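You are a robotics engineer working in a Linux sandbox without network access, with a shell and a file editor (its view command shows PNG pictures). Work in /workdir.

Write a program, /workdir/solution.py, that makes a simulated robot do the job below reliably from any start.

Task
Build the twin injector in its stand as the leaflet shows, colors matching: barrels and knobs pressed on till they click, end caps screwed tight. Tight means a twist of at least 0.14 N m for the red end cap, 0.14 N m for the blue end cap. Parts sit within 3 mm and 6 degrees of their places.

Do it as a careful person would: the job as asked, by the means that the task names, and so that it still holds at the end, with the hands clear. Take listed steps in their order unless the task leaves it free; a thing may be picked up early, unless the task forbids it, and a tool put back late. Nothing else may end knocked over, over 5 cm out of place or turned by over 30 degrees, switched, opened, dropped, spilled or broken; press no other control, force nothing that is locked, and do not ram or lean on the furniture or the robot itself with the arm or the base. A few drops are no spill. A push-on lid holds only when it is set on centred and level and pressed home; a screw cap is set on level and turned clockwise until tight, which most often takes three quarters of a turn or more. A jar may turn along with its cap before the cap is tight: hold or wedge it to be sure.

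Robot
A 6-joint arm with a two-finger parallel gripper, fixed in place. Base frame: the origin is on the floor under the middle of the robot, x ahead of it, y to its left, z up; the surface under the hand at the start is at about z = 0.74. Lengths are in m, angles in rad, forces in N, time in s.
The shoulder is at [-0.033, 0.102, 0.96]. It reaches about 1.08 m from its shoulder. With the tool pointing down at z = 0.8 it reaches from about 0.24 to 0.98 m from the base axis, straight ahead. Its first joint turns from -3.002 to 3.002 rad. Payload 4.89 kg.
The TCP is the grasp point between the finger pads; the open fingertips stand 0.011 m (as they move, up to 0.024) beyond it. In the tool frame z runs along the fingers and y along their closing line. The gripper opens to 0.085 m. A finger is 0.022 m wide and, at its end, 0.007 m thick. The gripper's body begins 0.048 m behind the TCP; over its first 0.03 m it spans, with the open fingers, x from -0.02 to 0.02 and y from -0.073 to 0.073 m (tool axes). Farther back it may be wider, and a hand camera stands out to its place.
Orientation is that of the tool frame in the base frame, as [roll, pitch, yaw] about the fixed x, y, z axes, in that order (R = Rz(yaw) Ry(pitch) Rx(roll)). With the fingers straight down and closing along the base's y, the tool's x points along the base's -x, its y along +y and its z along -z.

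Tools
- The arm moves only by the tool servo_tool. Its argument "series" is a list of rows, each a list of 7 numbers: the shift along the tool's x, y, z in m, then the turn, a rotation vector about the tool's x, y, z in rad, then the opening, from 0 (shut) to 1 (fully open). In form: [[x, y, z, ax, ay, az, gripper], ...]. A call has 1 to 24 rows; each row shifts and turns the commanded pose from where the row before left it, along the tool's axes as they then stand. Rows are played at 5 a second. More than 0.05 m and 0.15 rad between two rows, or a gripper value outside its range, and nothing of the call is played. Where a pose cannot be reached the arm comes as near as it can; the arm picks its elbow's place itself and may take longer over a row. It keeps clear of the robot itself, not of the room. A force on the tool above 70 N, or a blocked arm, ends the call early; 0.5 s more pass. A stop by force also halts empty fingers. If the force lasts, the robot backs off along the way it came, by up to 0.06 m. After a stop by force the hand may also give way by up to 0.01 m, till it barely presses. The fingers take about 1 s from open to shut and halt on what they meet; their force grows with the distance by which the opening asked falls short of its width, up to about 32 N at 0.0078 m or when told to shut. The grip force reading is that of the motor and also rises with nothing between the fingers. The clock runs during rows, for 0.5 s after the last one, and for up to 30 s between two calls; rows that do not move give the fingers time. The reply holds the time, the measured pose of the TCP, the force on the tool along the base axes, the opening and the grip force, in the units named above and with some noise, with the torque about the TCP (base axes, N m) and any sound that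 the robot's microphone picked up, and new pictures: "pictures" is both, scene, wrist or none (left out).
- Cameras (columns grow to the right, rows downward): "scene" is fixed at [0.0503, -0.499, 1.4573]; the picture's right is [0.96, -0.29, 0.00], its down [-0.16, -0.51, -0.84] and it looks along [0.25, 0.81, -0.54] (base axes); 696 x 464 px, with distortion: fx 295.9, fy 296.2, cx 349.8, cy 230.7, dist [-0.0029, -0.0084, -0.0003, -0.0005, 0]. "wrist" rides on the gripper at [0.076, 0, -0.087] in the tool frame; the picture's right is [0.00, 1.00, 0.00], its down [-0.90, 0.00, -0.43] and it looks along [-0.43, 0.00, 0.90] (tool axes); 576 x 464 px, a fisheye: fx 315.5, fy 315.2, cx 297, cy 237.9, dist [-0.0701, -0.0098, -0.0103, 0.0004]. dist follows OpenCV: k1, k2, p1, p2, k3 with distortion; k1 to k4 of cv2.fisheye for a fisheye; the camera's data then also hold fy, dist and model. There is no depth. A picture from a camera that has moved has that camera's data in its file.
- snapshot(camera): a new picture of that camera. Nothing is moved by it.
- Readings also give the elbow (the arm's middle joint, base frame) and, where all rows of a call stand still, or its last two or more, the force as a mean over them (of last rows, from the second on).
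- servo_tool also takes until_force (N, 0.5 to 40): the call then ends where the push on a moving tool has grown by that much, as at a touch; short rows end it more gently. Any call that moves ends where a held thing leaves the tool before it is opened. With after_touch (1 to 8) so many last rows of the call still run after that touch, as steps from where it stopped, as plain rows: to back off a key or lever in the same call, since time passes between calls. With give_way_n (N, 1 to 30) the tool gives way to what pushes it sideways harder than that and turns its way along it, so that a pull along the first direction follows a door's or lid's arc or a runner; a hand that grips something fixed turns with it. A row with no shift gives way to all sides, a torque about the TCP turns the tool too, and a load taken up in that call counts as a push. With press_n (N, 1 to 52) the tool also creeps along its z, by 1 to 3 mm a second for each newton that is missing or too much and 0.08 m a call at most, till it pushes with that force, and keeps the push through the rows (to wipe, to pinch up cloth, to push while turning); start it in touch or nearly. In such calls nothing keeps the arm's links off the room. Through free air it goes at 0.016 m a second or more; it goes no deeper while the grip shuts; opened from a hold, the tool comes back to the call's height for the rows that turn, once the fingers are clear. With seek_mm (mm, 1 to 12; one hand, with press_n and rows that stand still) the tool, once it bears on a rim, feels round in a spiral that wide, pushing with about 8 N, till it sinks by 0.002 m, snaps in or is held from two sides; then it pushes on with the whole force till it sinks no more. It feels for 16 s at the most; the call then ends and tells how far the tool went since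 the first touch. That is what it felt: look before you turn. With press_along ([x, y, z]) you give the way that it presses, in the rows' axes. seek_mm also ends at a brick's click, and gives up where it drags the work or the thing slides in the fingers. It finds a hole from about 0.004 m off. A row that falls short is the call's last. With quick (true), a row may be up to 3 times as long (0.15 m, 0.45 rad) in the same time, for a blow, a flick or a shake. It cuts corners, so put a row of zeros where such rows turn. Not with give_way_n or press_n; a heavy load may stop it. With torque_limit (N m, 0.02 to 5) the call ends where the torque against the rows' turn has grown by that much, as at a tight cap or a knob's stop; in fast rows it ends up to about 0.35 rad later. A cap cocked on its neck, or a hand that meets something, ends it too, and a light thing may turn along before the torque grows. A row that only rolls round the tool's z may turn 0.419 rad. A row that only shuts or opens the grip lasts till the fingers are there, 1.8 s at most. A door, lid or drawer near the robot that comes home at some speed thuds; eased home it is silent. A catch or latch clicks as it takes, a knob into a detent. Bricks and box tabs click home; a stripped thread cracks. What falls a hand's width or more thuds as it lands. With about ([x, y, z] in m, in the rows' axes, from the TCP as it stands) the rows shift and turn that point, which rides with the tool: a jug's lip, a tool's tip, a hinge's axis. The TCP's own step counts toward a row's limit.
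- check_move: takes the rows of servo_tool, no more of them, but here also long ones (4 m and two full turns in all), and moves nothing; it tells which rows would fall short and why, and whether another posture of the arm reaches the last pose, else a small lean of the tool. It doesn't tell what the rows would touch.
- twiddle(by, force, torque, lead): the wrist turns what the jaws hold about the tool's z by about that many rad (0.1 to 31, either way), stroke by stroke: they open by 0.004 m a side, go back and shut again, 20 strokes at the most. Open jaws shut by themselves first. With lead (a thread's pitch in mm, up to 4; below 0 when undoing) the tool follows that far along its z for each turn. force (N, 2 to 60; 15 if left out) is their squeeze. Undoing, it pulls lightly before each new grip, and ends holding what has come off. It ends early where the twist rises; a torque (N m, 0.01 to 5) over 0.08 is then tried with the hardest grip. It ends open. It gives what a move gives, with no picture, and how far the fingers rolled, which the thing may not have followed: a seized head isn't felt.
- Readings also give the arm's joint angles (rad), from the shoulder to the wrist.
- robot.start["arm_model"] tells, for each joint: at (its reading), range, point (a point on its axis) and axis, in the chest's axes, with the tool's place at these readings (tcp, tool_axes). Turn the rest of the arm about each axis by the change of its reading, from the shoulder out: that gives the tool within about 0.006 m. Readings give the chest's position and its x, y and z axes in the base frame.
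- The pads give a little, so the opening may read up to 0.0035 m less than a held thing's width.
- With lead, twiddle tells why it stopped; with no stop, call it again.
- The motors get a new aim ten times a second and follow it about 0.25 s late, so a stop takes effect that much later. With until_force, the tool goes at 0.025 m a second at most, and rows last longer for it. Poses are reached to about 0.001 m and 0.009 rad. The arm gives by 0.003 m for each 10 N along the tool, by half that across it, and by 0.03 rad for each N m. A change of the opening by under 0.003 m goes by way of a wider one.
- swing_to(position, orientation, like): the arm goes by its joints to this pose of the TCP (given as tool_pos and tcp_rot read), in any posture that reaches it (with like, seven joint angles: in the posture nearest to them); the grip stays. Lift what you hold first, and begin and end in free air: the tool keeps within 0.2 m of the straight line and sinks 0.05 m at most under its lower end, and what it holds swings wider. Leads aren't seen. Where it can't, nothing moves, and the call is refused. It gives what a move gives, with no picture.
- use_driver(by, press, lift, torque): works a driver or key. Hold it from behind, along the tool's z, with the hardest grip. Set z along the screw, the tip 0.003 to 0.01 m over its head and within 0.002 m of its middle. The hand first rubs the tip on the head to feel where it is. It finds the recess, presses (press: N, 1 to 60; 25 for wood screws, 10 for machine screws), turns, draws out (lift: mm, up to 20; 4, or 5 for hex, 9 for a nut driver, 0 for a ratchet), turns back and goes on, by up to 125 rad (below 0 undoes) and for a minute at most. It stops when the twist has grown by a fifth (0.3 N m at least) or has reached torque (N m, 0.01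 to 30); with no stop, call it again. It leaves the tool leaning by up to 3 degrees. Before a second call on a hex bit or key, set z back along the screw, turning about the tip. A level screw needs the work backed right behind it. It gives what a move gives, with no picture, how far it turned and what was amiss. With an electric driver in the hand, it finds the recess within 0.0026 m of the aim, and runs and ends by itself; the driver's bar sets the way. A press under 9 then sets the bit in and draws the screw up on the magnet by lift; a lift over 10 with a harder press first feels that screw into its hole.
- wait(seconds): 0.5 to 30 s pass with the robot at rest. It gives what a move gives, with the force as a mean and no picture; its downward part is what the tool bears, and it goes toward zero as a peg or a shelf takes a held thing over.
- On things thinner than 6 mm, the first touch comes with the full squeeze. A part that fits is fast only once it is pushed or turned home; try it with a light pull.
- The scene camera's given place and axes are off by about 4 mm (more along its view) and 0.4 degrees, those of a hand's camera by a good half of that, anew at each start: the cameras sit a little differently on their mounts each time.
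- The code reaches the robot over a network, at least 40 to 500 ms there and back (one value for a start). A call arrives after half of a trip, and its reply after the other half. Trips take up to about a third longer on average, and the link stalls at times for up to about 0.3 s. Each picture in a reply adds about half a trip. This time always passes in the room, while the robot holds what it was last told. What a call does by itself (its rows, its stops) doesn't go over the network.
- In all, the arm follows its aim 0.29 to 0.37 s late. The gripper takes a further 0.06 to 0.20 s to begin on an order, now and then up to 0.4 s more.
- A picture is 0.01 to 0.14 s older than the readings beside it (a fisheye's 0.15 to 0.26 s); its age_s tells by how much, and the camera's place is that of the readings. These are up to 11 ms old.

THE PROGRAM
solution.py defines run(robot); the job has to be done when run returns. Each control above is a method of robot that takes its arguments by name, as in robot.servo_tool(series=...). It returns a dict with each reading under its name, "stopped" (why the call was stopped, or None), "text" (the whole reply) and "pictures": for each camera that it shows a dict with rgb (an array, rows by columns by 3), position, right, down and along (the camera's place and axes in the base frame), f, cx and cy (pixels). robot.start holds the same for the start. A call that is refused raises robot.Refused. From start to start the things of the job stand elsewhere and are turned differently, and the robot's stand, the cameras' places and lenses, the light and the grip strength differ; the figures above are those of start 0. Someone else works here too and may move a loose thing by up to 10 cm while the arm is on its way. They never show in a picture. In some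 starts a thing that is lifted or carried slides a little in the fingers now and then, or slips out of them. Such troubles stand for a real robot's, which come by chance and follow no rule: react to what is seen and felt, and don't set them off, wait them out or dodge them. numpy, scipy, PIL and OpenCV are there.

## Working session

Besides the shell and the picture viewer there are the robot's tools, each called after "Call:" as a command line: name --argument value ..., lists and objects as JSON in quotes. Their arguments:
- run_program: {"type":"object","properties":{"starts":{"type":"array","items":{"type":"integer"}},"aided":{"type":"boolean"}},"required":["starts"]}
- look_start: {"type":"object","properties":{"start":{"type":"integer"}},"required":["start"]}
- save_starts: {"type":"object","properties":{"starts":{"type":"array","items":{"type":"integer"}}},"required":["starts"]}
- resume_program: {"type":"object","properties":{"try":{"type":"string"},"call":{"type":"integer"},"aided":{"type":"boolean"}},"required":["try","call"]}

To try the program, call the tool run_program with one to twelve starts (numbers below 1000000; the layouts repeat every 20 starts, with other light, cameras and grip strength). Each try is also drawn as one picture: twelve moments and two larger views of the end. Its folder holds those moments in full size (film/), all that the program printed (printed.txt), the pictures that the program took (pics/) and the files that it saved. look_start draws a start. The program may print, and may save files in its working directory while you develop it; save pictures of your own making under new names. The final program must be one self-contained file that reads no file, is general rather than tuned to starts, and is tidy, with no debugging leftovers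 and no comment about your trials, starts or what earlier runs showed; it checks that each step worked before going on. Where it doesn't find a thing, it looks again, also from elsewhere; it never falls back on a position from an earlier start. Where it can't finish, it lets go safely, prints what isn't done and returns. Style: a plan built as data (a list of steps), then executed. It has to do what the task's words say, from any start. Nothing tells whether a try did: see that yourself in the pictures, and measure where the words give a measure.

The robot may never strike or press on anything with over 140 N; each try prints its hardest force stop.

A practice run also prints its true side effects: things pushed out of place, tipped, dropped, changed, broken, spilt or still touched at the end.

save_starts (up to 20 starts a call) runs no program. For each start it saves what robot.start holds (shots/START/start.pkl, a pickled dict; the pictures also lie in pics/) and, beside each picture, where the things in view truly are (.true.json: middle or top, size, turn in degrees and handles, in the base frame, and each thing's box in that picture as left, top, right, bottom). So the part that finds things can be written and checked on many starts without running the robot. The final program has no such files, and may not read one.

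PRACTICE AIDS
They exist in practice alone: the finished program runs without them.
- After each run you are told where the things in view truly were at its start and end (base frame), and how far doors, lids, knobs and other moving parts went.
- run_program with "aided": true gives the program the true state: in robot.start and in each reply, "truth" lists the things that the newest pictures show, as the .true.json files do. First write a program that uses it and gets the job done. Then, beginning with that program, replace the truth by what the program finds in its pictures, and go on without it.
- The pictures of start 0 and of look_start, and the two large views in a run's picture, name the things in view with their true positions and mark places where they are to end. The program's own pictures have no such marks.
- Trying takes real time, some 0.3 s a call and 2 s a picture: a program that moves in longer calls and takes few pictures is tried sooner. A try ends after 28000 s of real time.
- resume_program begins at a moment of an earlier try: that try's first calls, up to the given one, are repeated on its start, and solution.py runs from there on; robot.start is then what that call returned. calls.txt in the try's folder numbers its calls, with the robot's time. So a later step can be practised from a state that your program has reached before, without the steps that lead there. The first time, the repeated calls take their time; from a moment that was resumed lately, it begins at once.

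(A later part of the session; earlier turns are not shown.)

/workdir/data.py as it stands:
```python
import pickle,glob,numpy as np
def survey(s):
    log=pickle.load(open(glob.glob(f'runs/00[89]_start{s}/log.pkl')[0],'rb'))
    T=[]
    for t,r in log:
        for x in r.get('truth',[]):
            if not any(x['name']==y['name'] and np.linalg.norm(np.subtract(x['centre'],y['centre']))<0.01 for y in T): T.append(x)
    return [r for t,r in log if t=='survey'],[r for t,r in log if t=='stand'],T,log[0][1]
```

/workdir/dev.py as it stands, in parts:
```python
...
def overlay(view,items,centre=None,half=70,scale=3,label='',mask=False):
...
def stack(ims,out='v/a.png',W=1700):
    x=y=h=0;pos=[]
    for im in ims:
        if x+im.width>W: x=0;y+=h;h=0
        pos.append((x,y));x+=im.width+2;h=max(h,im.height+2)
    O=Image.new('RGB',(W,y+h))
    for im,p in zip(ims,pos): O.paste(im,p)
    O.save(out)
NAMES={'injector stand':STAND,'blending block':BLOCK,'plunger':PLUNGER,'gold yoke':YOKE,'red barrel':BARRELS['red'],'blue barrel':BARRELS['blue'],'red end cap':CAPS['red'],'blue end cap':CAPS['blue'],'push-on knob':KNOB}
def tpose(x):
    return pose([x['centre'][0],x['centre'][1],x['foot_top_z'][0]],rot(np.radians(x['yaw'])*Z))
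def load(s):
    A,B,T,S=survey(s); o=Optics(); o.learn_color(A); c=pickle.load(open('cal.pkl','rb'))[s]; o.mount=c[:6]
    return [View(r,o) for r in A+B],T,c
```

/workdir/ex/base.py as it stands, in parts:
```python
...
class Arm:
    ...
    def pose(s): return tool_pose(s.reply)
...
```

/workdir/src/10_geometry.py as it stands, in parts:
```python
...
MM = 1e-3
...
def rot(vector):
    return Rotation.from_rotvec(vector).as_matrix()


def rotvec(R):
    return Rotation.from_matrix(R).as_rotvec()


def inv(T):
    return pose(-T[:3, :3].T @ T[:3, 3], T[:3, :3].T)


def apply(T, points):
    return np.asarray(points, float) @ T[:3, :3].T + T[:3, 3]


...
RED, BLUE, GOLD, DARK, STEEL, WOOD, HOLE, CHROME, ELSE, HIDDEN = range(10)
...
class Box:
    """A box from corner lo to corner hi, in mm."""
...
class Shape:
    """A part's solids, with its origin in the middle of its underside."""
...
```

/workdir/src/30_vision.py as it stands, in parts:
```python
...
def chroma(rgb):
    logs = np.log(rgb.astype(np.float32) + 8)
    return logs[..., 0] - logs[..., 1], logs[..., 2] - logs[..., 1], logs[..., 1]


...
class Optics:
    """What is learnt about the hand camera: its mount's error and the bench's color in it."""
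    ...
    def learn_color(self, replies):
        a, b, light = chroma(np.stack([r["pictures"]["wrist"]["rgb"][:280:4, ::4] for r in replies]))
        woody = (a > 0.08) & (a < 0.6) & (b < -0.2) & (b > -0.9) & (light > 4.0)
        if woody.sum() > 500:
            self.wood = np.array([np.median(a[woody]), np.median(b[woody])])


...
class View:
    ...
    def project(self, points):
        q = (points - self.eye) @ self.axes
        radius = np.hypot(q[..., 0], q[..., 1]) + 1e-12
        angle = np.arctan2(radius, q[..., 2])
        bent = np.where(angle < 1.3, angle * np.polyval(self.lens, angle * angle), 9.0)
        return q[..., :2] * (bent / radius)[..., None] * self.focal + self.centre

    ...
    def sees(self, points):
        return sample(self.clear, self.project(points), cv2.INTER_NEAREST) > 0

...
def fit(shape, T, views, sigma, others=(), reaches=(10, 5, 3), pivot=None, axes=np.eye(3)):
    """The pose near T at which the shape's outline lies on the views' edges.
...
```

```bash
cd /workdir && for f in ex/m1.py ex/m2.py ex/m3.py ex/m4.py ex/m5.py ex/m6.py; do echo "#### $f"; cat $f; done; cat show.py; cat t_hand.py
```

```text
#### ex/m1.py
def go(a,robot):
    S=known('injector stand'); az=az_of(S[:3,3])
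    a.travel(gaze(S[:3,3],az-1.5,0,.25))
    S=measure(a,STAND,S,'stand',[az-1.5,az,az+1.5],.25)
    B=known('blending block'); yaw=near_yaw(yaw_of(B),az_of(B[:3,3]))
    H,H2=pick(a,BLOCK,B,0.040,yaw,0.07,'block')
    goal=S@pose([0,0,0.020])@inv(H2)
    a.travel(shifted(goal,0.04*Z)); v=a.look_from(shifted(goal,0.04*Z),'block over stand')
    f=fit(STAND,S,[v],np.array([.003,.003,.0003,.001,.001,.05]),others=[(BLOCK,a.pose@H2)]); print('  stand now',brief(f.pose),f.support,f.count)
    ends=apply(H2,[[-.055,0,.02],[.055,0,.02]])
    a.settle(shifted(goal,0.016*Z),ends); a.look('block at stand')
    a.dz(-0.022,'down',until_force=4,step=0.003); a.still(3,'rest',pictures='wrist')
    if a.pose[2,3]>goal[2,3]+0.004: a.still(8,'press',press_n=5); a.still(3,'rest')
    a.grip(0.06,'open'); a.dz(0.08,'up')
    B=measure(a,BLOCK,S@pose([0,0,0.02]),'block',[az-1.5,az,az+1.5],.2)
    for side,(col,s) in SIDES.items():
        sh=BARRELS[side]; P=known(side+' barrel')
        H,H2=pick(a,sh,P,0.100,az_of(P[:3,3]),0.06,side+' barrel')
        yaw=near_yaw(yaw_of(B),az)
        port=apply(B,[s*0.036,0,0.048])
        R=hand_axes(yaw); goal=pose(port-R@H2[:3,3],R)
        a.travel(shifted(goal,0.04*Z),1.05); v=a.look_from(shifted(goal,0.03*Z),'over port')
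        f=fit(BLOCK,B,[v],np.array([.003,.003,.0003,.001,.001,.05]),others=[(sh,a.pose@H2)]); print('  block now',brief(f.pose),f.support,f.count)
        a.settle(shifted(goal,0.004*Z),[H2[:3,3]]); a.look('at port')
        a.dz(-0.024,'down',until_force=4,step=0.003); a.still(3,'rest')
        if a.pose[2,3]>goal[2,3]-0.003: a.still(24,'seek',press_n=8,seek_mm=3)
        for F in (8,14,20,28,36,44):
            a.still(10,f'press {F}',press_n=F)
            if 'click' in a.reply['text']: print(a.reply['text'][-300:]); break
        a.dz(0.004,'ease',hold=3); a.dz(0.002,'pull',hold=3);a.dz(-0.002,'',hold=3)
        a.grip(0.055,'open'); a.dz(0.08,'up',hold=2,pictures='wrist'); a.show_truth()
    print('B=',B.tolist())
#### ex/m2.py
B=pose([0.6498,0.2255,0.7592],rot(np.radians(-54.73)*Z))
def go(a,robot):
    az=az_of(B[:3,3]); yaw=near_yaw(yaw_of(B),az)
    for i,(side,(col,s)) in enumerate(SIDES.items()):
        P=known('plunger',i)
        a.dz(max(0,1.05-a.aim[2,3]))
        H,H2=pick(a,PLUNGER,P,0.135,az_of(P[:3,3]),0.04,'plunger')
        mouth=apply(B,[s*0.036,0,0.034+0.119])
        R=hand_axes(yaw); goal=pose(mouth-R@H2[:3,3],R)
        a.travel(shifted(goal,0.03*Z),1.13); v=a.look_from(shifted(goal,0.03*Z),'over barrel')
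        g=fit(PLUNGER,a.pose@H2,[v],np.array([.002,.0005,.001,.003,.02,.003]),axes=a.pose[:3,:3],pivot=inv(H2)[:3,3],reaches=(8,4,3)); print(' hand now',(inv(a.pose)@g.pose)[:3,3]*1e3,g.support)
        a.settle(shifted(goal,0.004*Z),[H2[:3,3]]); a.look('at barrel')
        a.dz(-0.024,'down',until_force=4,step=0.003); a.still(3,'rest')
        if a.pose[2,3]>goal[2,3]-0.003: a.still(24,'seek',press_n=4,seek_mm=3)
        for k in range(4):
            a.dz(-0.025,'down',until_force=5,step=0.005); st=a.reply['stopped']; a.still(3,'rest')
            if st: break
        a.still(8,'press',press_n=5)
        a.grip(0.03,'open',pictures='wrist');a.view(); a.show_truth(); a.dz(0.07,'up',hold=2,pictures='wrist'); a.view(); a.show_truth()
    for y in (az-1.2,az,az+1.2): a.look_from(gaze(apply(B,[0,0,0.18]),y,0.15,0.22),'rods')
    a.show_truth()
#### ex/m3.py
B=pose([0.6498,0.2255,0.7592],rot(np.radians(-54.73)*Z))
def go(a,robot):
    az=az_of(B[:3,3])
    for i,(side,(col,s)) in enumerate(SIDES.items()):
        P=known(side+' end cap')
        a.dz(max(0,1.05-a.aim[2,3]))
        H,H2=pick(a,CAPS[side],P,0.027,az_of(P[:3,3]),0.07,side+' cap')
        mouth=apply(B,[s*0.036,0,0.034+0.119])
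        R=hand_axes(az+2.0); goal=pose(mouth-R@H2[:3,3],R)
        a.travel(shifted(goal,0.08*Z),1.04); v=a.look_from(shifted(goal,0.075*Z),'over rod')
        a.settle(shifted(goal,0.061*Z),[H2[:3,3]]); a.look('at rod')
        a.dz(-0.045,'down',until_force=3,step=0.005); a.still(3,'rest')
        a.settle(shifted(goal,0.005*Z),[H2[:3,3]])
        a.dz(-0.024,'down',until_force=3,step=0.003); a.still(3,'rest')
        a.still(8,'press',press_n=5,pictures='wrist'); a.view(); a.show_truth()
        if i==0:
            for k in range(10):
                a.call([[0,0,0,0,0,0.1,0]]*4+[[0]*7]*2,'turn',press_n=5,torque_limit=0.25)
                if a.reply['stopped']: break
            a.aim=a.pose
            a.look(); a.show_truth()
            if not a.reply['stopped']:
              for k in range(2): a.tool('twiddle','twiddle',by=6.0,force=30,torque=0.22,lead=3); print(a.reply['text'][:600])
        else:
            a.tool('twiddle','twiddle',by=12.0,force=30,torque=0.22,lead=3); print(a.reply['text'][:600])
        a.grip(0.056,'open',pictures='wrist');a.view(); a.show_truth(); a.dz(0.09,'up',hold=2,pictures='wrist'); a.view()
#### ex/m4.py
B=pose([0.6502,0.2254,0.7592],rot(np.radians(-54.73)*Z))
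def go(a,robot):
    az=az_of(B[:3,3])
    for i,(side,(col,s)) in enumerate(SIDES.items()):
        mouth=apply(B,[s*0.036,0,0.034+0.119])
        a.opening=0.056/0.085
        a.move(pose([*mouth[:2],1.02],hand_axes(az)))
        G=pose([*mouth[:2],0.928],hand_axes(az+2.6))
        a.move(shifted(G,0.09*Z)); a.settle(G); tight=False
        for stroke in range(5):
            a.grip(0,'grip'); turned_=0
            for k in range(5):
                a.call([[0,0,0,0,0,0.2 if i==0 else 0.1,0]]*(5 if i==0 else 10),'turn',press_n=4,torque_limit=0.10)
                if a.reply['stopped']: tight=True; break
            if tight:
                for k in range(12):
                    a.call([[0,0,0,0,0,0.02,0]]+[[0]*7]*3,'tighten')
                    if abs(a.reply['moment'][2])>0.3: break
                a.aim=a.pose; a.look(); a.show_truth(); a.grip(0.056,'open'); break
            z=a.pose[2,3]
            a.grip(0.056,'open')
            a.call([[0,0,0,0,0,-5/13,a.opening]]*13,'back'); a.aim=a.pose; a.settle(pose([*mouth[:2],z],G[:3,:3]))
        a.aim=a.pose; a.dz(0.09,'up',hold=2,pictures='wrist'); a.view(); a.show_truth()
#### ex/m5.py
def go(a,robot):
    a.opening=0
    def tr(): a.look(''); print('   ',[(x['name'],x['yaw'],x['foot_top_z']) for x in a.reply['truth'] if 'blue' in x['name']])
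    for F in (4,10,16,22,30):
        a.still(8,f'press {F}',press_n=F)
        for k in range(3): a.call([[0,0,0,0,0,0.05,0]]*4,'turn',press_n=F)
        tr()
    a.still(8,'press 3',press_n=3)
    for k in range(5): a.call([[0,0,0,0,0,0.1,0]]*4,'turn',press_n=3)
    tr()
#### ex/m6.py
B=pose([0.6502,0.2254,0.7592],rot(np.radians(-54.73)*Z))
def go(a,robot):
    az=az_of(B[:3,3]); yaw=near_yaw(yaw_of(B),az)
    a.dz(0.03)
    for y in (az-1.5,az,az+1.5): a.look_from(gaze(apply(B,[0,0,0.18]),y,0.0,0.20),'rods')
    P=known('gold yoke')
    a.dz(max(0,1.05-a.aim[2,3]))
    H,H2=pick(a,YOKE,P,0.028,near_yaw(yaw_of(P),az_of(P[:3,3])),0.05,'yoke')
    S=pose(apply(B,[0,0,0.054+0.155]),B[:3,:3]); goal=S@inv(H2)
    if abs(wrap(heading(-goal[:3,0])-az))>1.6: goal=S@pose(R=rot(np.pi*Z))@inv(H2)
    a.travel(shifted(goal,0.04*Z),1.05); a.look_from(shifted(goal,0.03*Z),'over rods')
    a.settle(shifted(goal,0.004*Z),[H2[:3,3]]); a.look('at rods')
    a.dz(-0.030,'down',until_force=3,step=0.003); a.still(3,'rest',pictures='wrist')
    if a.pose[2,3]>goal[2,3]-0.003: a.still(24,'seek',press_n=4,seek_mm=3)
    a.still(10,'press',press_n=5); a.still(10,'press',press_n=5); a.look(); a.show_truth()
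    a.grip(0.04,'open'); a.dz(0.07,'up',hold=2,pictures='wrist'); a.view(); a.show_truth()
    for i,s in enumerate((-1,1)):
        P=known('push-on knob',i)
        a.dz(max(0,1.05-a.aim[2,3]))
        H,H2=pick(a,KNOB,P,0.027,az_of(P[:3,3]),0.05,'knob')
        tip=apply(B,[s*0.036,0,0.054+0.155]); R=hand_axes(yaw); goal=pose(tip-R@H[:3,3],R)
        a.travel(shifted(goal,0.04*Z),1.05); a.look_from(shifted(goal,0.03*Z),'over tip')
        a.settle(shifted(goal,0.004*Z),[H[:3,3]]); a.look('at tip')
        a.dz(-0.018,'down',until_force=3,step=0.003); a.still(3,'rest',pictures='wrist')
        if a.pose[2,3]>goal[2,3]-0.002: a.still(24,'seek',press_n=4,seek_mm=3)
        for F in (5,9,13,17,22,28,35):
            a.still(8,f'press {F}',press_n=F)
            if 'heard' in a.reply: break
        a.look(); a.grip(0.045,'open'); a.dz(0.07,'up',hold=2,pictures='wrist'); a.view(); a.show_truth()
import sys,pickle,numpy as np
from PIL import Image,ImageDraw
def show(run,sel,out='v/a.png',cols=3,box=(100,60,500,464),scale=1.2):
    log=pickle.load(open(run+'/log.pkl','rb'))
    P=[(i+1,t,r) for i,(t,r) in enumerate(log) if r.get('pictures') and 'wrist' in r['pictures']]
    if sel: P=[p for p in P if p[0] in sel]
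    w=int((box[2]-box[0])*scale);h=int((box[3]-box[1])*scale)
    W=Image.new('RGB',(w*cols,h*((len(P)+cols-1)//cols)))
    for k,(i,t,r) in enumerate(P):
        im=Image.fromarray(r['pictures']['wrist']['rgb']).crop(box).resize((w,h),Image.LANCZOS)
        ImageDraw.Draw(im).text((3,3),f'{i} {t}',fill=(0,255,0)); W.paste(im,(w*(k%cols),h*(k//cols)))
    W.save(out)
if __name__=='__main__': show(sys.argv[1],[int(x) for x in sys.argv[2:]],cols=4,scale=1.0)
from dev import *
V,T,c=load(11); A=survey(11)[0];o=Optics();o.learn_color(A);o.mount=c[:6]
ims=[]
for run in ['012_start11','013_start11','014_start11','017_start11']:
    L=pickle.load(open(f'runs/{run}/log.pkl','rb'))
    for i,(t,r) in enumerate(L):
        if t.endswith(' lift'):
            name=t[:-5]; x=min([x for x in T if x['name'] in NAMES],key=lambda x:np.linalg.norm(np.subtract(x['centre'],r['tool_pos'])[:2])); sh=NAMES[x['name']]
            P=tpose(x); P[2,3]=BENCH+c[6]
            over=[View(q,o) for u,q in L[:i] if u==name+' over'][-1]
            sg=np.array([.005,.005,1e-5,1e-5,1e-5,.05])
            f1=fit(sh,P,[over],sg); f2=fit(sh,P,V+[over],sg)
            G=tool_pose(L[i-1][1]); H=inv(G)@f2.pose; v=View(r,o)
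            g=fit(sh,v.tool@H,[v],np.array([.002,.001,.001,.003,.02,.003]),axes=v.tool[:3,:3],pivot=inv(H)[:3,3],reaches=(8,4,3)); H2=inv(v.tool)@g.pose
            print(f'{name:12}','all-truth',(f2.pose[:2,3]-P[:2,3])*1e3,'over-all',(G[:3,:3].T@(f1.pose[:3,3]-f2.pose[:3,3]))[:2]*1e3,'H',H[:3,3]*1e3,H[:2,2]*1e3,'inhand',H2[:3,3]*1e3,H2[:2,2]*1e3,round(f1.support,2),round(g.support,2))
            ims.append(overlay(v,[(sh,g.pose)],centre=(297,290),half=175,scale=1.2,mask=True))
stack(ims); print(c*1e3)
```

```bash
cd /workdir && python3 -c "
from dev import *
for s in (4,7):
    A,B,T,S=survey(s)
    print('start',s)
    for x in T: print({k:v for k,v in x.items() if k not in ('box','box_in_picture')})
print(S['arm_model']); print(S['joint angles'],S['tool_pos'],S['tcp_rot'],S['chest position'],S['chest axes'])
print(list(S.keys()))
"
```

```text
start 4
{'name': 'injector stand', 'centre': [0.658, 0.195, 0.766], 'size': [0.17, 0.11, 0.052], 'yaw': -52.0, 'tilt': 0, 'foot_top_z': [0.74, 0.792]}
{'name': 'blending block', 'centre': [0.592, 0.367, 0.762], 'size': [0.118, 0.044, 0.048], 'yaw': 122.0, 'tilt': 90, 'foot_top_z': [0.74, 0.784]}
{'name': 'plunger', 'centre': [0.653, 0.345, 0.817], 'size': [0.03, 0.029, 0.155], 'yaw': 35.0, 'tilt': 0, 'foot_top_z': [0.74, 0.895]}
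{'name': 'plunger', 'centre': [0.741, 0.287, 0.817], 'size': [0.03, 0.029, 0.155], 'yaw': 175.0, 'tilt': 0, 'foot_top_z': [0.74, 0.895]}
{'name': 'gold yoke', 'centre': [0.872, 0.209, 0.746], 'size': [0.112, 0.024, 0.012], 'yaw': -72.0, 'tilt': 0, 'foot_top_z': [0.74, 0.752]}
{'name': 'red barrel', 'centre': [0.752, 0.074, 0.799], 'size': [0.038, 0.038, 0.119], 'yaw': -168.0, 'tilt': 0, 'foot_top_z': [0.74, 0.859]}
{'name': 'red end cap', 'centre': [0.52, 0.144, 0.749], 'size': [0.047, 0.046, 0.018], 'yaw': -32.0, 'tilt': 0, 'foot_top_z': [0.74, 0.758]}
{'name': 'push-on knob', 'centre': [1.047, -0.05, 0.752], 'size': [0.028, 0.028, 0.023], 'yaw': 26.0, 'tilt': 0, 'foot_top_z': [0.74, 0.763]}
{'name': 'blue barrel', 'centre': [0.515, 0.578, 0.799], 'size': [0.038, 0.038, 0.119], 'yaw': 113.0, 'tilt': 0, 'foot_top_z': [0.74, 0.859]}
{'name': 'blue end cap', 'centre': [0.673, -0.01, 0.749], 'size': [0.047, 0.046, 0.018], 'yaw': -64.0, 'tilt': 0, 'foot_top_z': [0.74, 0.758]}
{'name': 'push-on knob', 'centre': [0.882, 0.075, 0.752], 'size': [0.028, 0.028, 0.023], 'yaw': 26.0, 'tilt': 0, 'foot_top_z': [0.74, 0.763]}
{'name': 'barrel board', 'centre': [0.455, 0.318, 0.751], 'size': [0.2, 0.18, 0.022], 'yaw': -55.0, 'tilt': 0, 'foot_top_z': [0.74, 0.762]}
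{'name': 'seal carton', 'centre': [0.58, 0.849, 0.77], 'size': [0.14, 0.09, 0.06], 'yaw': -45.0, 'tilt': 0, 'foot_top_z': [0.74, 0.8]}
{'name': 'leaflet', 'centre': [0.91, 0.396, 0.873], 'size': [0.42, 0.193, 0.265], 'yaw': -42.0, 'tilt': 0, 'foot_top_z': [0.74, 1.005]}
start 7
{'name': 'injector stand', 'centre': [0.604, 0.393, 0.766], 'size': [0.17, 0.11, 0.052], 'yaw': -141.0, 'tilt': 0, 'foot_top_z': [0.74, 0.792]}
{'name': 'blending block', 'centre': [0.361, 0.46, 0.766], 'size': [0.118, 0.044, 0.048], 'yaw': -45.0, 'tilt': 0, 'foot_top_z': [0.742, 0.79]}
{'name': 'plunger', 'centre': [0.673, 0.144, 0.817], 'size': [0.03, 0.029, 0.155], 'yaw': -8.0, 'tilt': 0, 'foot_top_z': [0.74, 0.895]}
{'name': 'plunger', 'centre': [0.824, -0.091, 0.817], 'size': [0.03, 0.029, 0.155], 'yaw': -161.0, 'tilt': 0, 'foot_top_z': [0.74, 0.895]}
{'name': 'gold yoke', 'centre': [0.898, -0.013, 0.746], 'size': [0.112, 0.024, 0.012], 'yaw': 42.0, 'tilt': 0, 'foot_top_z': [0.74, 0.752]}
{'name': 'red barrel', 'centre': [0.302, 0.677, 0.759], 'size': [0.038, 0.038, 0.119], 'yaw': -132.0, 'tilt': 90, 'foot_top_z': [0.732, 0.786]}
{'name': 'red end cap', 'centre': [0.804, 0.308, 0.749], 'size': [0.047, 0.046, 0.018], 'yaw': 21.0, 'tilt': 0, 'foot_top_z': [0.74, 0.758]}
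{'name': 'push-on knob', 'centre': [0.623, 0.228, 0.752], 'size': [0.028, 0.028, 0.023], 'yaw': 91.0, 'tilt': 0, 'foot_top_z': [0.74, 0.763]}
{'name': 'blue barrel', 'centre': [0.271, 0.412, 0.799], 'size': [0.038, 0.038, 0.119], 'yaw': -146.0, 'tilt': 0, 'foot_top_z': [0.74, 0.859]}
{'name': 'blue end cap', 'centre': [0.767, 0.113, 0.749], 'size': [0.047, 0.046, 0.018], 'yaw': 24.0, 'tilt': 0, 'foot_top_z': [0.74, 0.758]}
{'name': 'push-on knob', 'centre': [0.836, 0.24, 0.752], 'size': [0.028, 0.028, 0.023], 'yaw': 99.0, 'tilt': 0, 'foot_top_z': [0.74, 0.763]}
{'name': 'barrel board', 'centre': [0.396, 0.495, 0.751], 'size': [0.2, 0.18, 0.022], 'yaw': -45.0, 'tilt': 0, 'foot_top_z': [0.74, 0.762]}
{'name': 'leaflet', 'centre': [0.788, 0.594, 0.873], 'size': [0.42, 0.193, 0.265], 'yaw': -49.0, 'tilt': 0, 'foot_top_z': [0.74, 1.005]}
{'at': [-0.45396, -0.29234, 0.0, 2.07502, 1.78408, 1.57167, -0.45553], 'range': [[-2.96706, 2.96706], [-1.65806, 1.95477], [0.0, 0.0], [0.03491, 2.86234], [-1.15192, 4.76475], [-2.96706, 2.96706], [-3.05433, 3.05433]], 'point': [[0.06, 0.0, 0.0], [0.1205, 0.124, 0.0], [0.1205, 0.124, 0.0], [-0.047, 0.06, 0.407], [0.2974, -0.1081, 0.3245], [0.3531, 0.0061, 0.3245], [0.4431, -0.0379, 0.2247]], 'axis': [[0.0, 0.0, 1.0], [0.4386, 0.8987, 0.0], [0.0, 0.0, 0.0], [0.4386, 0.8987, 0.0], [-0.4386, -0.8987, 0.0], [-0.8987, 0.4386, -0.0015], [0.0009, -0.0015, -1.0]], 'slides': [False, False, False, False, False, False, False], 'tcp': [0.4432, -0.0382, 0.0826], 'tool_axes': [[-1.0, -0.0015, -0.0009], [-0.0014, 1.0, -0.0015], [0.0009, -0.0015, -1.0]]}
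[-0.454, -0.291, 0.0, 2.075, 1.784, 1.573, -0.456] [0.4432, -0.0381, 1.0426] [-3.14, 0.002, -3.14] [0.0002, 0.0, 0.9599] [[1.0, 0.0002, 0.0], [-0.0002, 1.0, 0.0], [0.0, 0.0, 1.0]]
['stopped', 'text', 'time_s', 'tool_pos', 'tcp_rot', 'force', 'moment', 'width', 'grip_force', 'joint angles', 'elbow', 'chest position', 'chest axes', 'truth', 'pictures', 'arm_model']
```

View /workdir/start0/pics/000_scene.png

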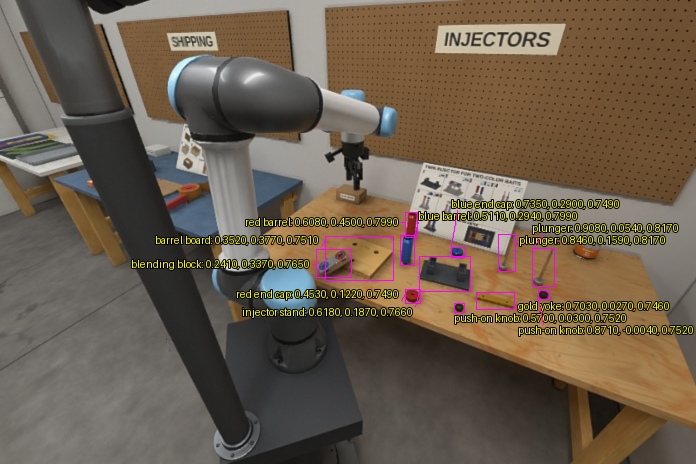

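```bash
cd /workdir && rm -f v/*.png && python3 -c "
from dev import *
V,T,c=load(7)
stack([Image.fromarray(V[i].rgb) for i in (2,3,4,5,6,7)],W=1740)
import collections
for s in range(20):
    A,B,T,S=survey(s)
    o=[x for x in T if x['name'] not in NAMES and x['name'] not in('leaflet','barrel board')]
    P=[x for x in T if x['name'] in NAMES]
    L=[x for x in T if x['name']=='leaflet'][0]; St=[x for x in T if x['name']=='injector stand'][0]; Bd=[x for x in T if x['name']=='barrel board'][0]
    loc=lambda F,x:(rot(-np.radians(F['yaw'])*Z)@(np.array(x['centre'])-F['centre']))[:2]*1e3
    print(s,[(x['name'],x['size'],round(min(np.linalg.norm(np.subtract(x['centre'],p['centre'])[:2]) for p in P),2)) for x in o],'Lyaw',L['yaw'],'stand in L',loc(L,St).round(),St['yaw']-L['yaw'],'board',Bd['yaw']-L['yaw'],'maxy',max(loc(L,p)[1] for p in P if abs(loc(L,p)[0])<260).round())
"
```

```text
0 [('seal carton', [0.14, 0.09, 0.06], np.float64(0.45))] Lyaw -47.0 stand in L [  36. -332.] 189.0 board -3.0 maxy -160.0
1 [('seal carton', [0.14, 0.09, 0.06], np.float64(0.41))] Lyaw -44.0 stand in L [  91. -369.] -136.0 board -3.0 maxy -176.0
2 [('seal carton', [0.14, 0.09, 0.06], np.float64(0.56))] Lyaw -50.0 stand in L [ 214. -324.] 1.0 board 5.0 maxy -151.0
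3 [('seal carton', [0.14, 0.09, 0.06], np.float64(0.28))] Lyaw -52.0 stand in L [  -3. -300.] -78.0 board 6.0 maxy -280.0
4 [('seal carton', [0.14, 0.09, 0.06], np.float64(0.28))] Lyaw -42.0 stand in L [ -53. -318.] -10.0 board -13.0 maxy -164.0
5 [('seal carton', [0.14, 0.09, 0.06], np.float64(0.39))] Lyaw -44.0 stand in L [  14. -386.] 189.0 board -1.0 maxy -201.0
6 [('seal grease tin', [0.076, 0.076, 0.055], np.float64(0.41))] Lyaw -135.0 stand in L [-100. -287.] 10.0 board 0.0 maxy -163.0
7 [] Lyaw -49.0 stand in L [  31. -271.] -92.0 board 4.0 maxy -176.0
8 [('seal carton', [0.14, 0.09, 0.06], np.float64(0.33))] Lyaw -51.0 stand in L [-116. -373.] -80.0 board 6.0 maxy -156.0
9 [('seal carton', [0.14, 0.09, 0.06], np.float64(0.46))] Lyaw -44.0 stand in L [   1. -312.] 154.0 board -1.0 maxy -182.0
10 [('seal carton', [0.14, 0.09, 0.06], np.float64(0.52))] Lyaw -54.0 stand in L [ -30. -380.] -88.0 board 9.0 maxy -216.0
11 [('seal carton', [0.14, 0.09, 0.06], np.float64(0.46))] Lyaw -46.0 stand in L [  67. -191.] -9.0 board 1.0 maxy -188.0
12 [] Lyaw -45.0 stand in L [  52. -279.] 56.0 board 31.0 maxy -246.0
13 [('seal carton', [0.14, 0.09, 0.06], np.float64(0.36))] Lyaw -92.0 stand in L [  -9. -230.] -28.0 board 2.0 maxy -213.0
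14 [('seal carton', [0.14, 0.09, 0.06], np.float64(0.43))] Lyaw -43.0 stand in L [  38. -238.] 74.0 board 11.0 maxy -157.0
15 [('seal carton', [0.14, 0.09, 0.06], np.float64(0.37))] Lyaw -45.0 stand in L [ 139. -434.] -125.0 board 0.0 maxy -204.0
16 [] Lyaw -42.0 stand in L [  29. -240.] 173.0 board -24.0 maxy -240.0
17 [('seal carton', [0.14, 0.09, 0.06], np.float64(0.45))] Lyaw -40.0 stand in L [  73. -450.] 174.0 board -5.0 maxy -187.0
18 [] Lyaw -40.0 stand in L [  28. -307.] -88.0 board -5.0 maxy -270.0
19 [('seal carton', [0.14, 0.09, 0.06], np.float64(0.32))] Lyaw -39.0 stand in L [ -55. -276.] 59.0 board -6.0 maxy -198.0
```

View /workdir/v/a.png

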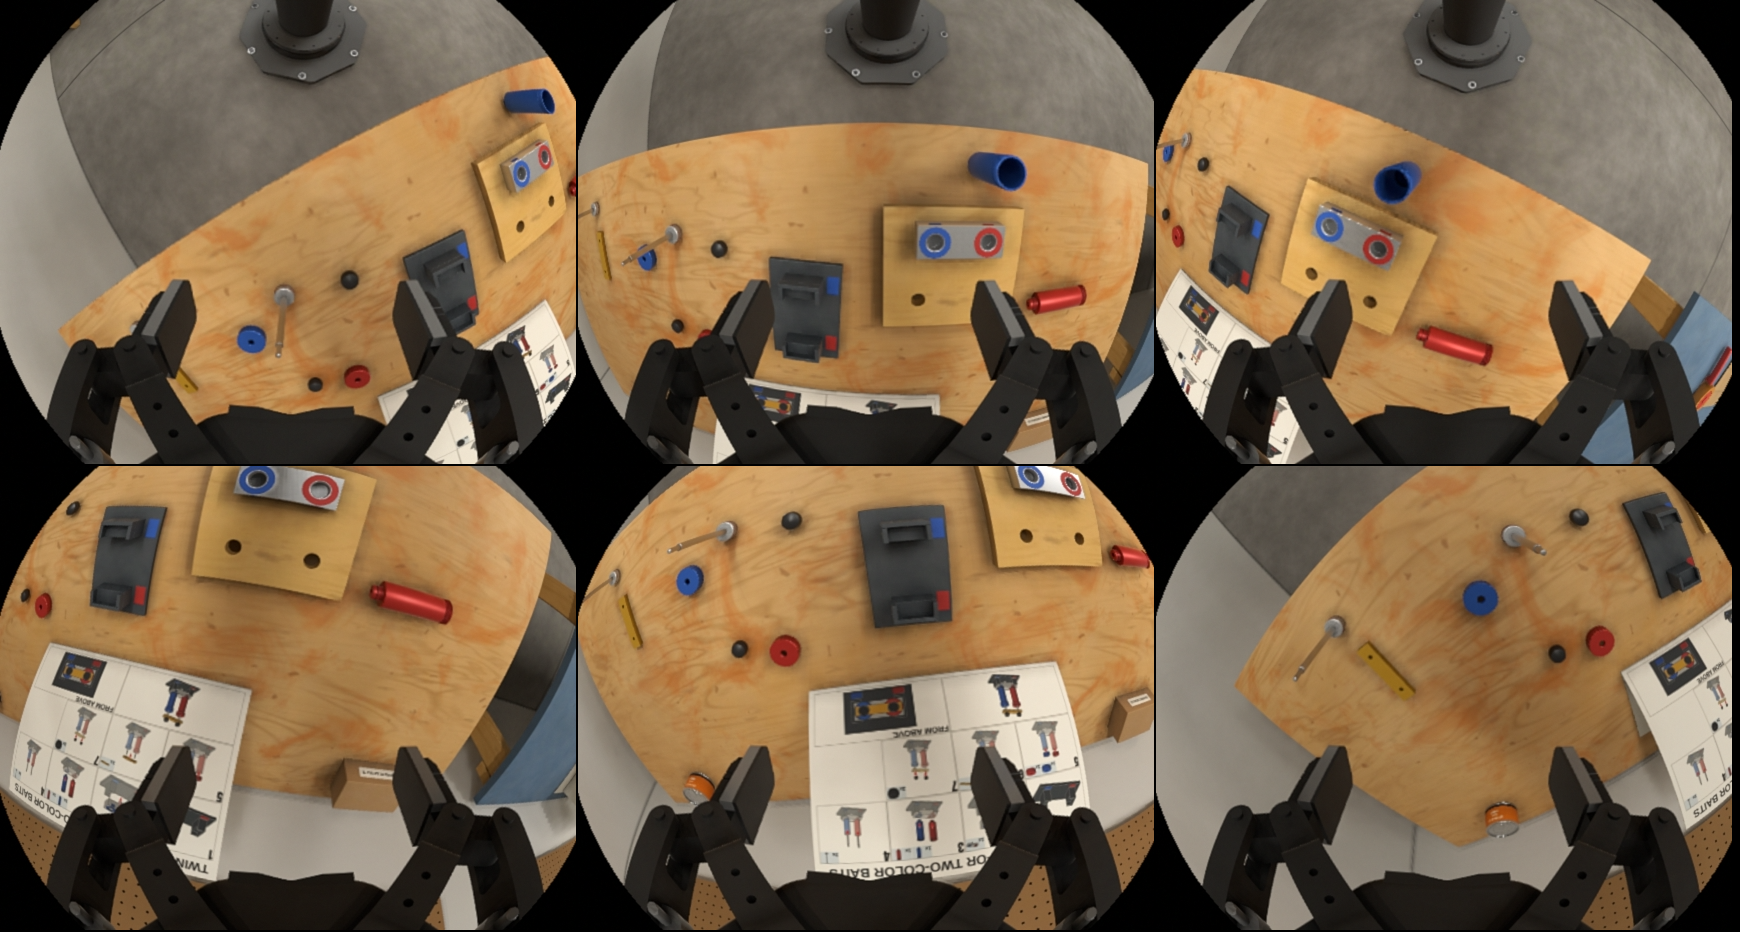

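```bash
cd /workdir && rm -f v/*.png && cat > t_board.py <<'E'
from dev import *
ims=[]
for s in range(20):
    V,T,c=load(s); A=survey(s)[0]; o=Optics(); o.learn_color(A)
    Bd=[x for x in T if x['name']=='barrel board'][0]; P=tpose(Bd)
    g=np.stack(np.meshgrid(np.arange(-130,130),np.arange(-120,120),[22]),-1)[:,:,0]*MM
    W=apply(P,g); v=max(V,key=lambda v:v.sees(W).mean()-np.linalg.norm(v.eye-P[:3,3]))
    im=cv2.remap(v.rgb,v.project(W).astype(np.float32),None,cv2.INTER_CUBIC)
    a,b,l=chroma(cv2.GaussianBlur(im,(0,0),1)); a=a-o.wood[0];b=b-o.wood[1]
    inn=(np.abs(g[...,0])<.09)&(np.abs(g[...,1])<.08); out=(np.abs(g[...,0])>.115)|(np.abs(g[...,1])>.105)
    print(s,'board',*(np.percentile(x[inn],[25,50,75]) for x in (a,b,l)),'bench',*(np.percentile(x[out],[25,50,75]) for x in (a,b,l)))
    if s<12: ims.append(Image.fromarray(im[::-1]))
stack(ims,W=1600)
E
python3 t_board.py
```

```text
0 board [-0.03 -0.02 -0.01] [-0.09 -0.07 -0.04] [5.11 5.16 5.21] bench [-0.01  0.01  0.05] [-0.04 -0.01  0.05] [4.99 5.1  5.17]
1 board [-0.03 -0.02 -0.01] [-0.09 -0.07 -0.04] [4.93 4.99 5.08] bench [-0.02  0.    0.04] [-0.03 -0.    0.04] [4.83 4.92 5.04]
2 board [-0.04 -0.03 -0.02] [-0.04 -0.01  0.02] [5.17 5.19 5.21] bench [-0.03  0.01  0.03] [0.   0.04 0.15] [4.88 5.09 5.23]
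3 board [-0.04 -0.03 -0.02] [-0.06 -0.04 -0.01] [5.13 5.18 5.23] bench [-0.03 -0.01  0.03] [-0.    0.05  0.11] [4.84 5.06 5.16]
4 board [-0.05 -0.04 -0.03] [-0.03  0.    0.02] [5.15 5.16 5.19] bench [-0.02  0.    0.03] [0.02 0.06 0.12] [4.82 4.98 5.07]
5 board [-0.04 -0.03 -0.03] [-0.07 -0.05 -0.03] [5.12 5.16 5.2 ] bench [-0.02 -0.    0.03] [-0.03  0.    0.05] [4.86 4.98 5.1 ]
6 board [-0.04 -0.03 -0.03] [-0.09 -0.07 -0.05] [5.09 5.1  5.12] bench [-0.01  0.    0.03] [-0.04 -0.02  0.01] [4.81 4.93 4.98]
7 board [-0.04 -0.03 -0.02] [-0.03 -0.01  0.07] [4.84 5.07 5.12] bench [-0.01  0.01  0.03] [0.01 0.05 0.07] [4.83 4.95 5.08]
8 board [-0.04 -0.03 -0.03] [-0.07 -0.05 -0.02] [4.96 4.98 5.01] bench [-0.02  0.01  0.03] [-0.01  0.04  0.08] [4.63 4.79 4.85]
9 board [-0.04 -0.03 -0.02] [-0.07 -0.05 -0.03] [5.21 5.24 5.27] bench [-0.01  0.01  0.03] [-0.03 -0.    0.02] [5.   5.04 5.11]
10 board [-0.04 -0.03 -0.02] [-0.06 -0.04 -0.01] [5.12 5.14 5.16] bench [-0.02  0.    0.03] [-0.01  0.02  0.08] [4.84 4.92 4.97]
11 board [-0.04 -0.02 -0.01] [-0.09 -0.07 -0.04] [4.93 5.03 5.18] bench [-0.03  0.01  0.06] [-0.05 -0.01  0.06] [4.79 4.88 5.06]
12 board [-0.03 -0.02 -0.01] [-0.08 -0.07 -0.04] [4.85 4.93 5.01] bench [-0.01  0.01  0.04] [-0.01  0.02  0.05] [4.67 4.77 4.88]
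13 board [-0.04 -0.03 -0.03] [-0.08 -0.06 -0.04] [5.05 5.09 5.11] bench [-0.02  0.01  0.07] [-0.04 -0.01  0.07] [4.67 4.84 4.94]
14 board [-0.03 -0.02 -0.01] [-0.08 -0.06 -0.03] [5.09 5.14 5.23] bench [-0.02 -0.    0.02] [-0.02  0.01  0.08] [4.97 5.06 5.18]
15 board [-0.04 -0.03 -0.02] [-0.08 -0.06 -0.03] [4.99 5.04 5.11] bench [-0.01  0.01  0.04] [-0.03 -0.    0.03] [4.81 4.88 4.98]
16 board [-0.03 -0.02 -0.01] [-0.09 -0.07 -0.05] [4.96 5.02 5.09] bench [-0.03 -0.    0.02] [-0.02  0.    0.11] [4.49 4.93 4.99]
17 board [-0.04 -0.03 -0.02] [-0.07 -0.05 -0.02] [5.2  5.25 5.33] bench [-0.02  0.    0.03] [-0.03  0.    0.07] [5.05 5.13 5.19]
18 board [-0.04 -0.03 -0.03] [-0.09 -0.07 -0.05] [5.2  5.21 5.23] bench [-0.01  0.    0.03] [-0.03 -0.01  0.01] [4.95 5.03 5.09]
19 board [-0.04 -0.03 -0.02] [-0.09 -0.07 -0.04] [4.97 5.01 5.06] bench [-0.02  0.    0.03] [-0.04 -0.    0.04] [4.74 4.84 4.93]
```

View /workdir/v/a.png

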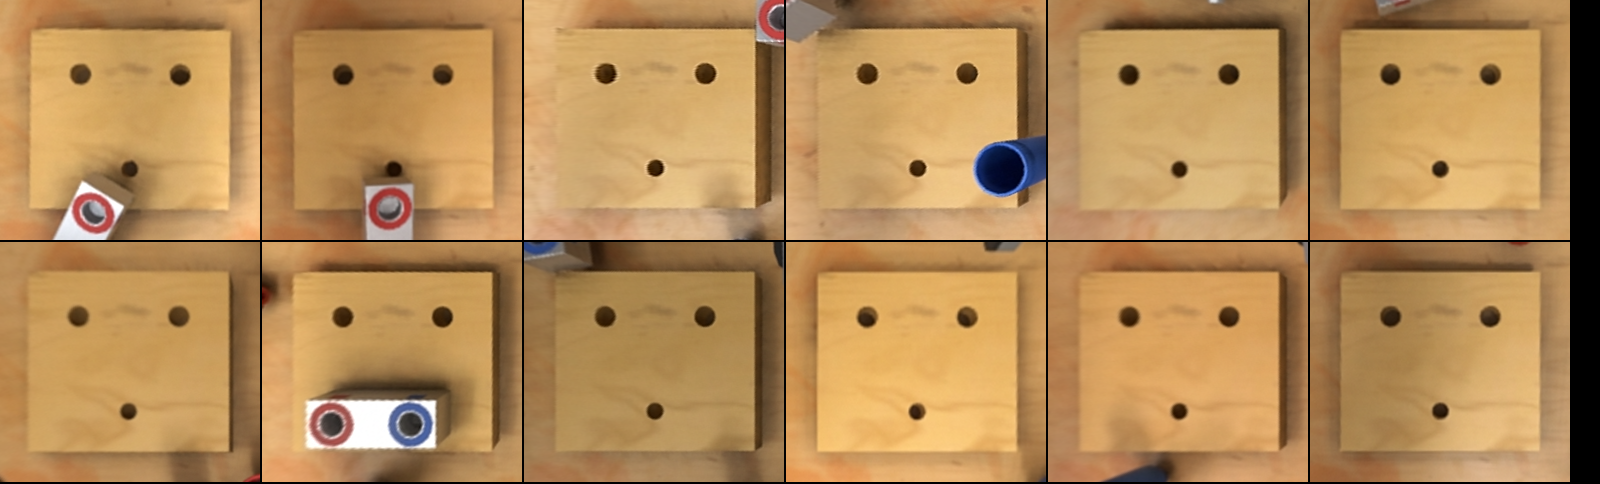

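```bash
cd /workdir && rm -f v/*.png && cat > t_leaf.py <<'E'
from dev import *
ims=[]
for s in (7,6,13):
    V,T,c=load(s)
    L=[x for x in T if x['name']=='leaflet'][0]; P=tpose(L)
    for ln in (310,320,330):
        sh=Shape(Box(STEEL,(-210,0,0),(210,3,ln)))
        T0=P@pose([0,-0.095,0.001],rot(-np.radians(36)*X))
        f=fit(sh,T0,V,np.array([.01,.01,.01,.05,.05,.05]),reaches=(16,10,5,3))
        Q=inv(P)@f.pose
        print(s,ln,Q[:3,3]*1e3,np.degrees(rotvec(Q[:3,:3])),f.support,f.count)
    ims+=[overlay(V[i],[(sh,f.pose)],centre=(288,232),half=288,scale=.9) for i in (5,7,12)]
stack(ims,W=1600)
E
python3 t_leaf.py
```

```text
7 310 [  0.08 -96.22   4.37] [-30.03   0.02  -0.02] 0.9441189765930176 1436
7 320 [  0.08 -96.23   4.38] [-30.04   0.02  -0.02] 0.9180227518081665 1420
7 330 [  0.08 -96.23   4.39] [-30.05   0.02  -0.01] 0.9274144172668457 1406
6 310 [ -1.01 -96.87   5.57] [-30.08  -0.16   0.03] 0.8936206698417664 1369
6 320 [ -1.03 -96.83   5.49] [-30.06  -0.14   0.04] 0.9174833297729492 1355
6 330 [ -1.02 -96.86   5.55] [-30.06  -0.15   0.03] 0.8975423574447632 1345
13 310 [ -1.11 -95.64   4.67] [-29.82   0.1   -0.17] 0.9371957182884216 1741
13 320 [ -1.1  -95.65   4.69] [-29.81   0.1   -0.17] 0.9322139024734497 1726
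13 330 [ -1.1  -95.65   4.69] [-29.81   0.1   -0.17] 0.9423319101333618 1713
```

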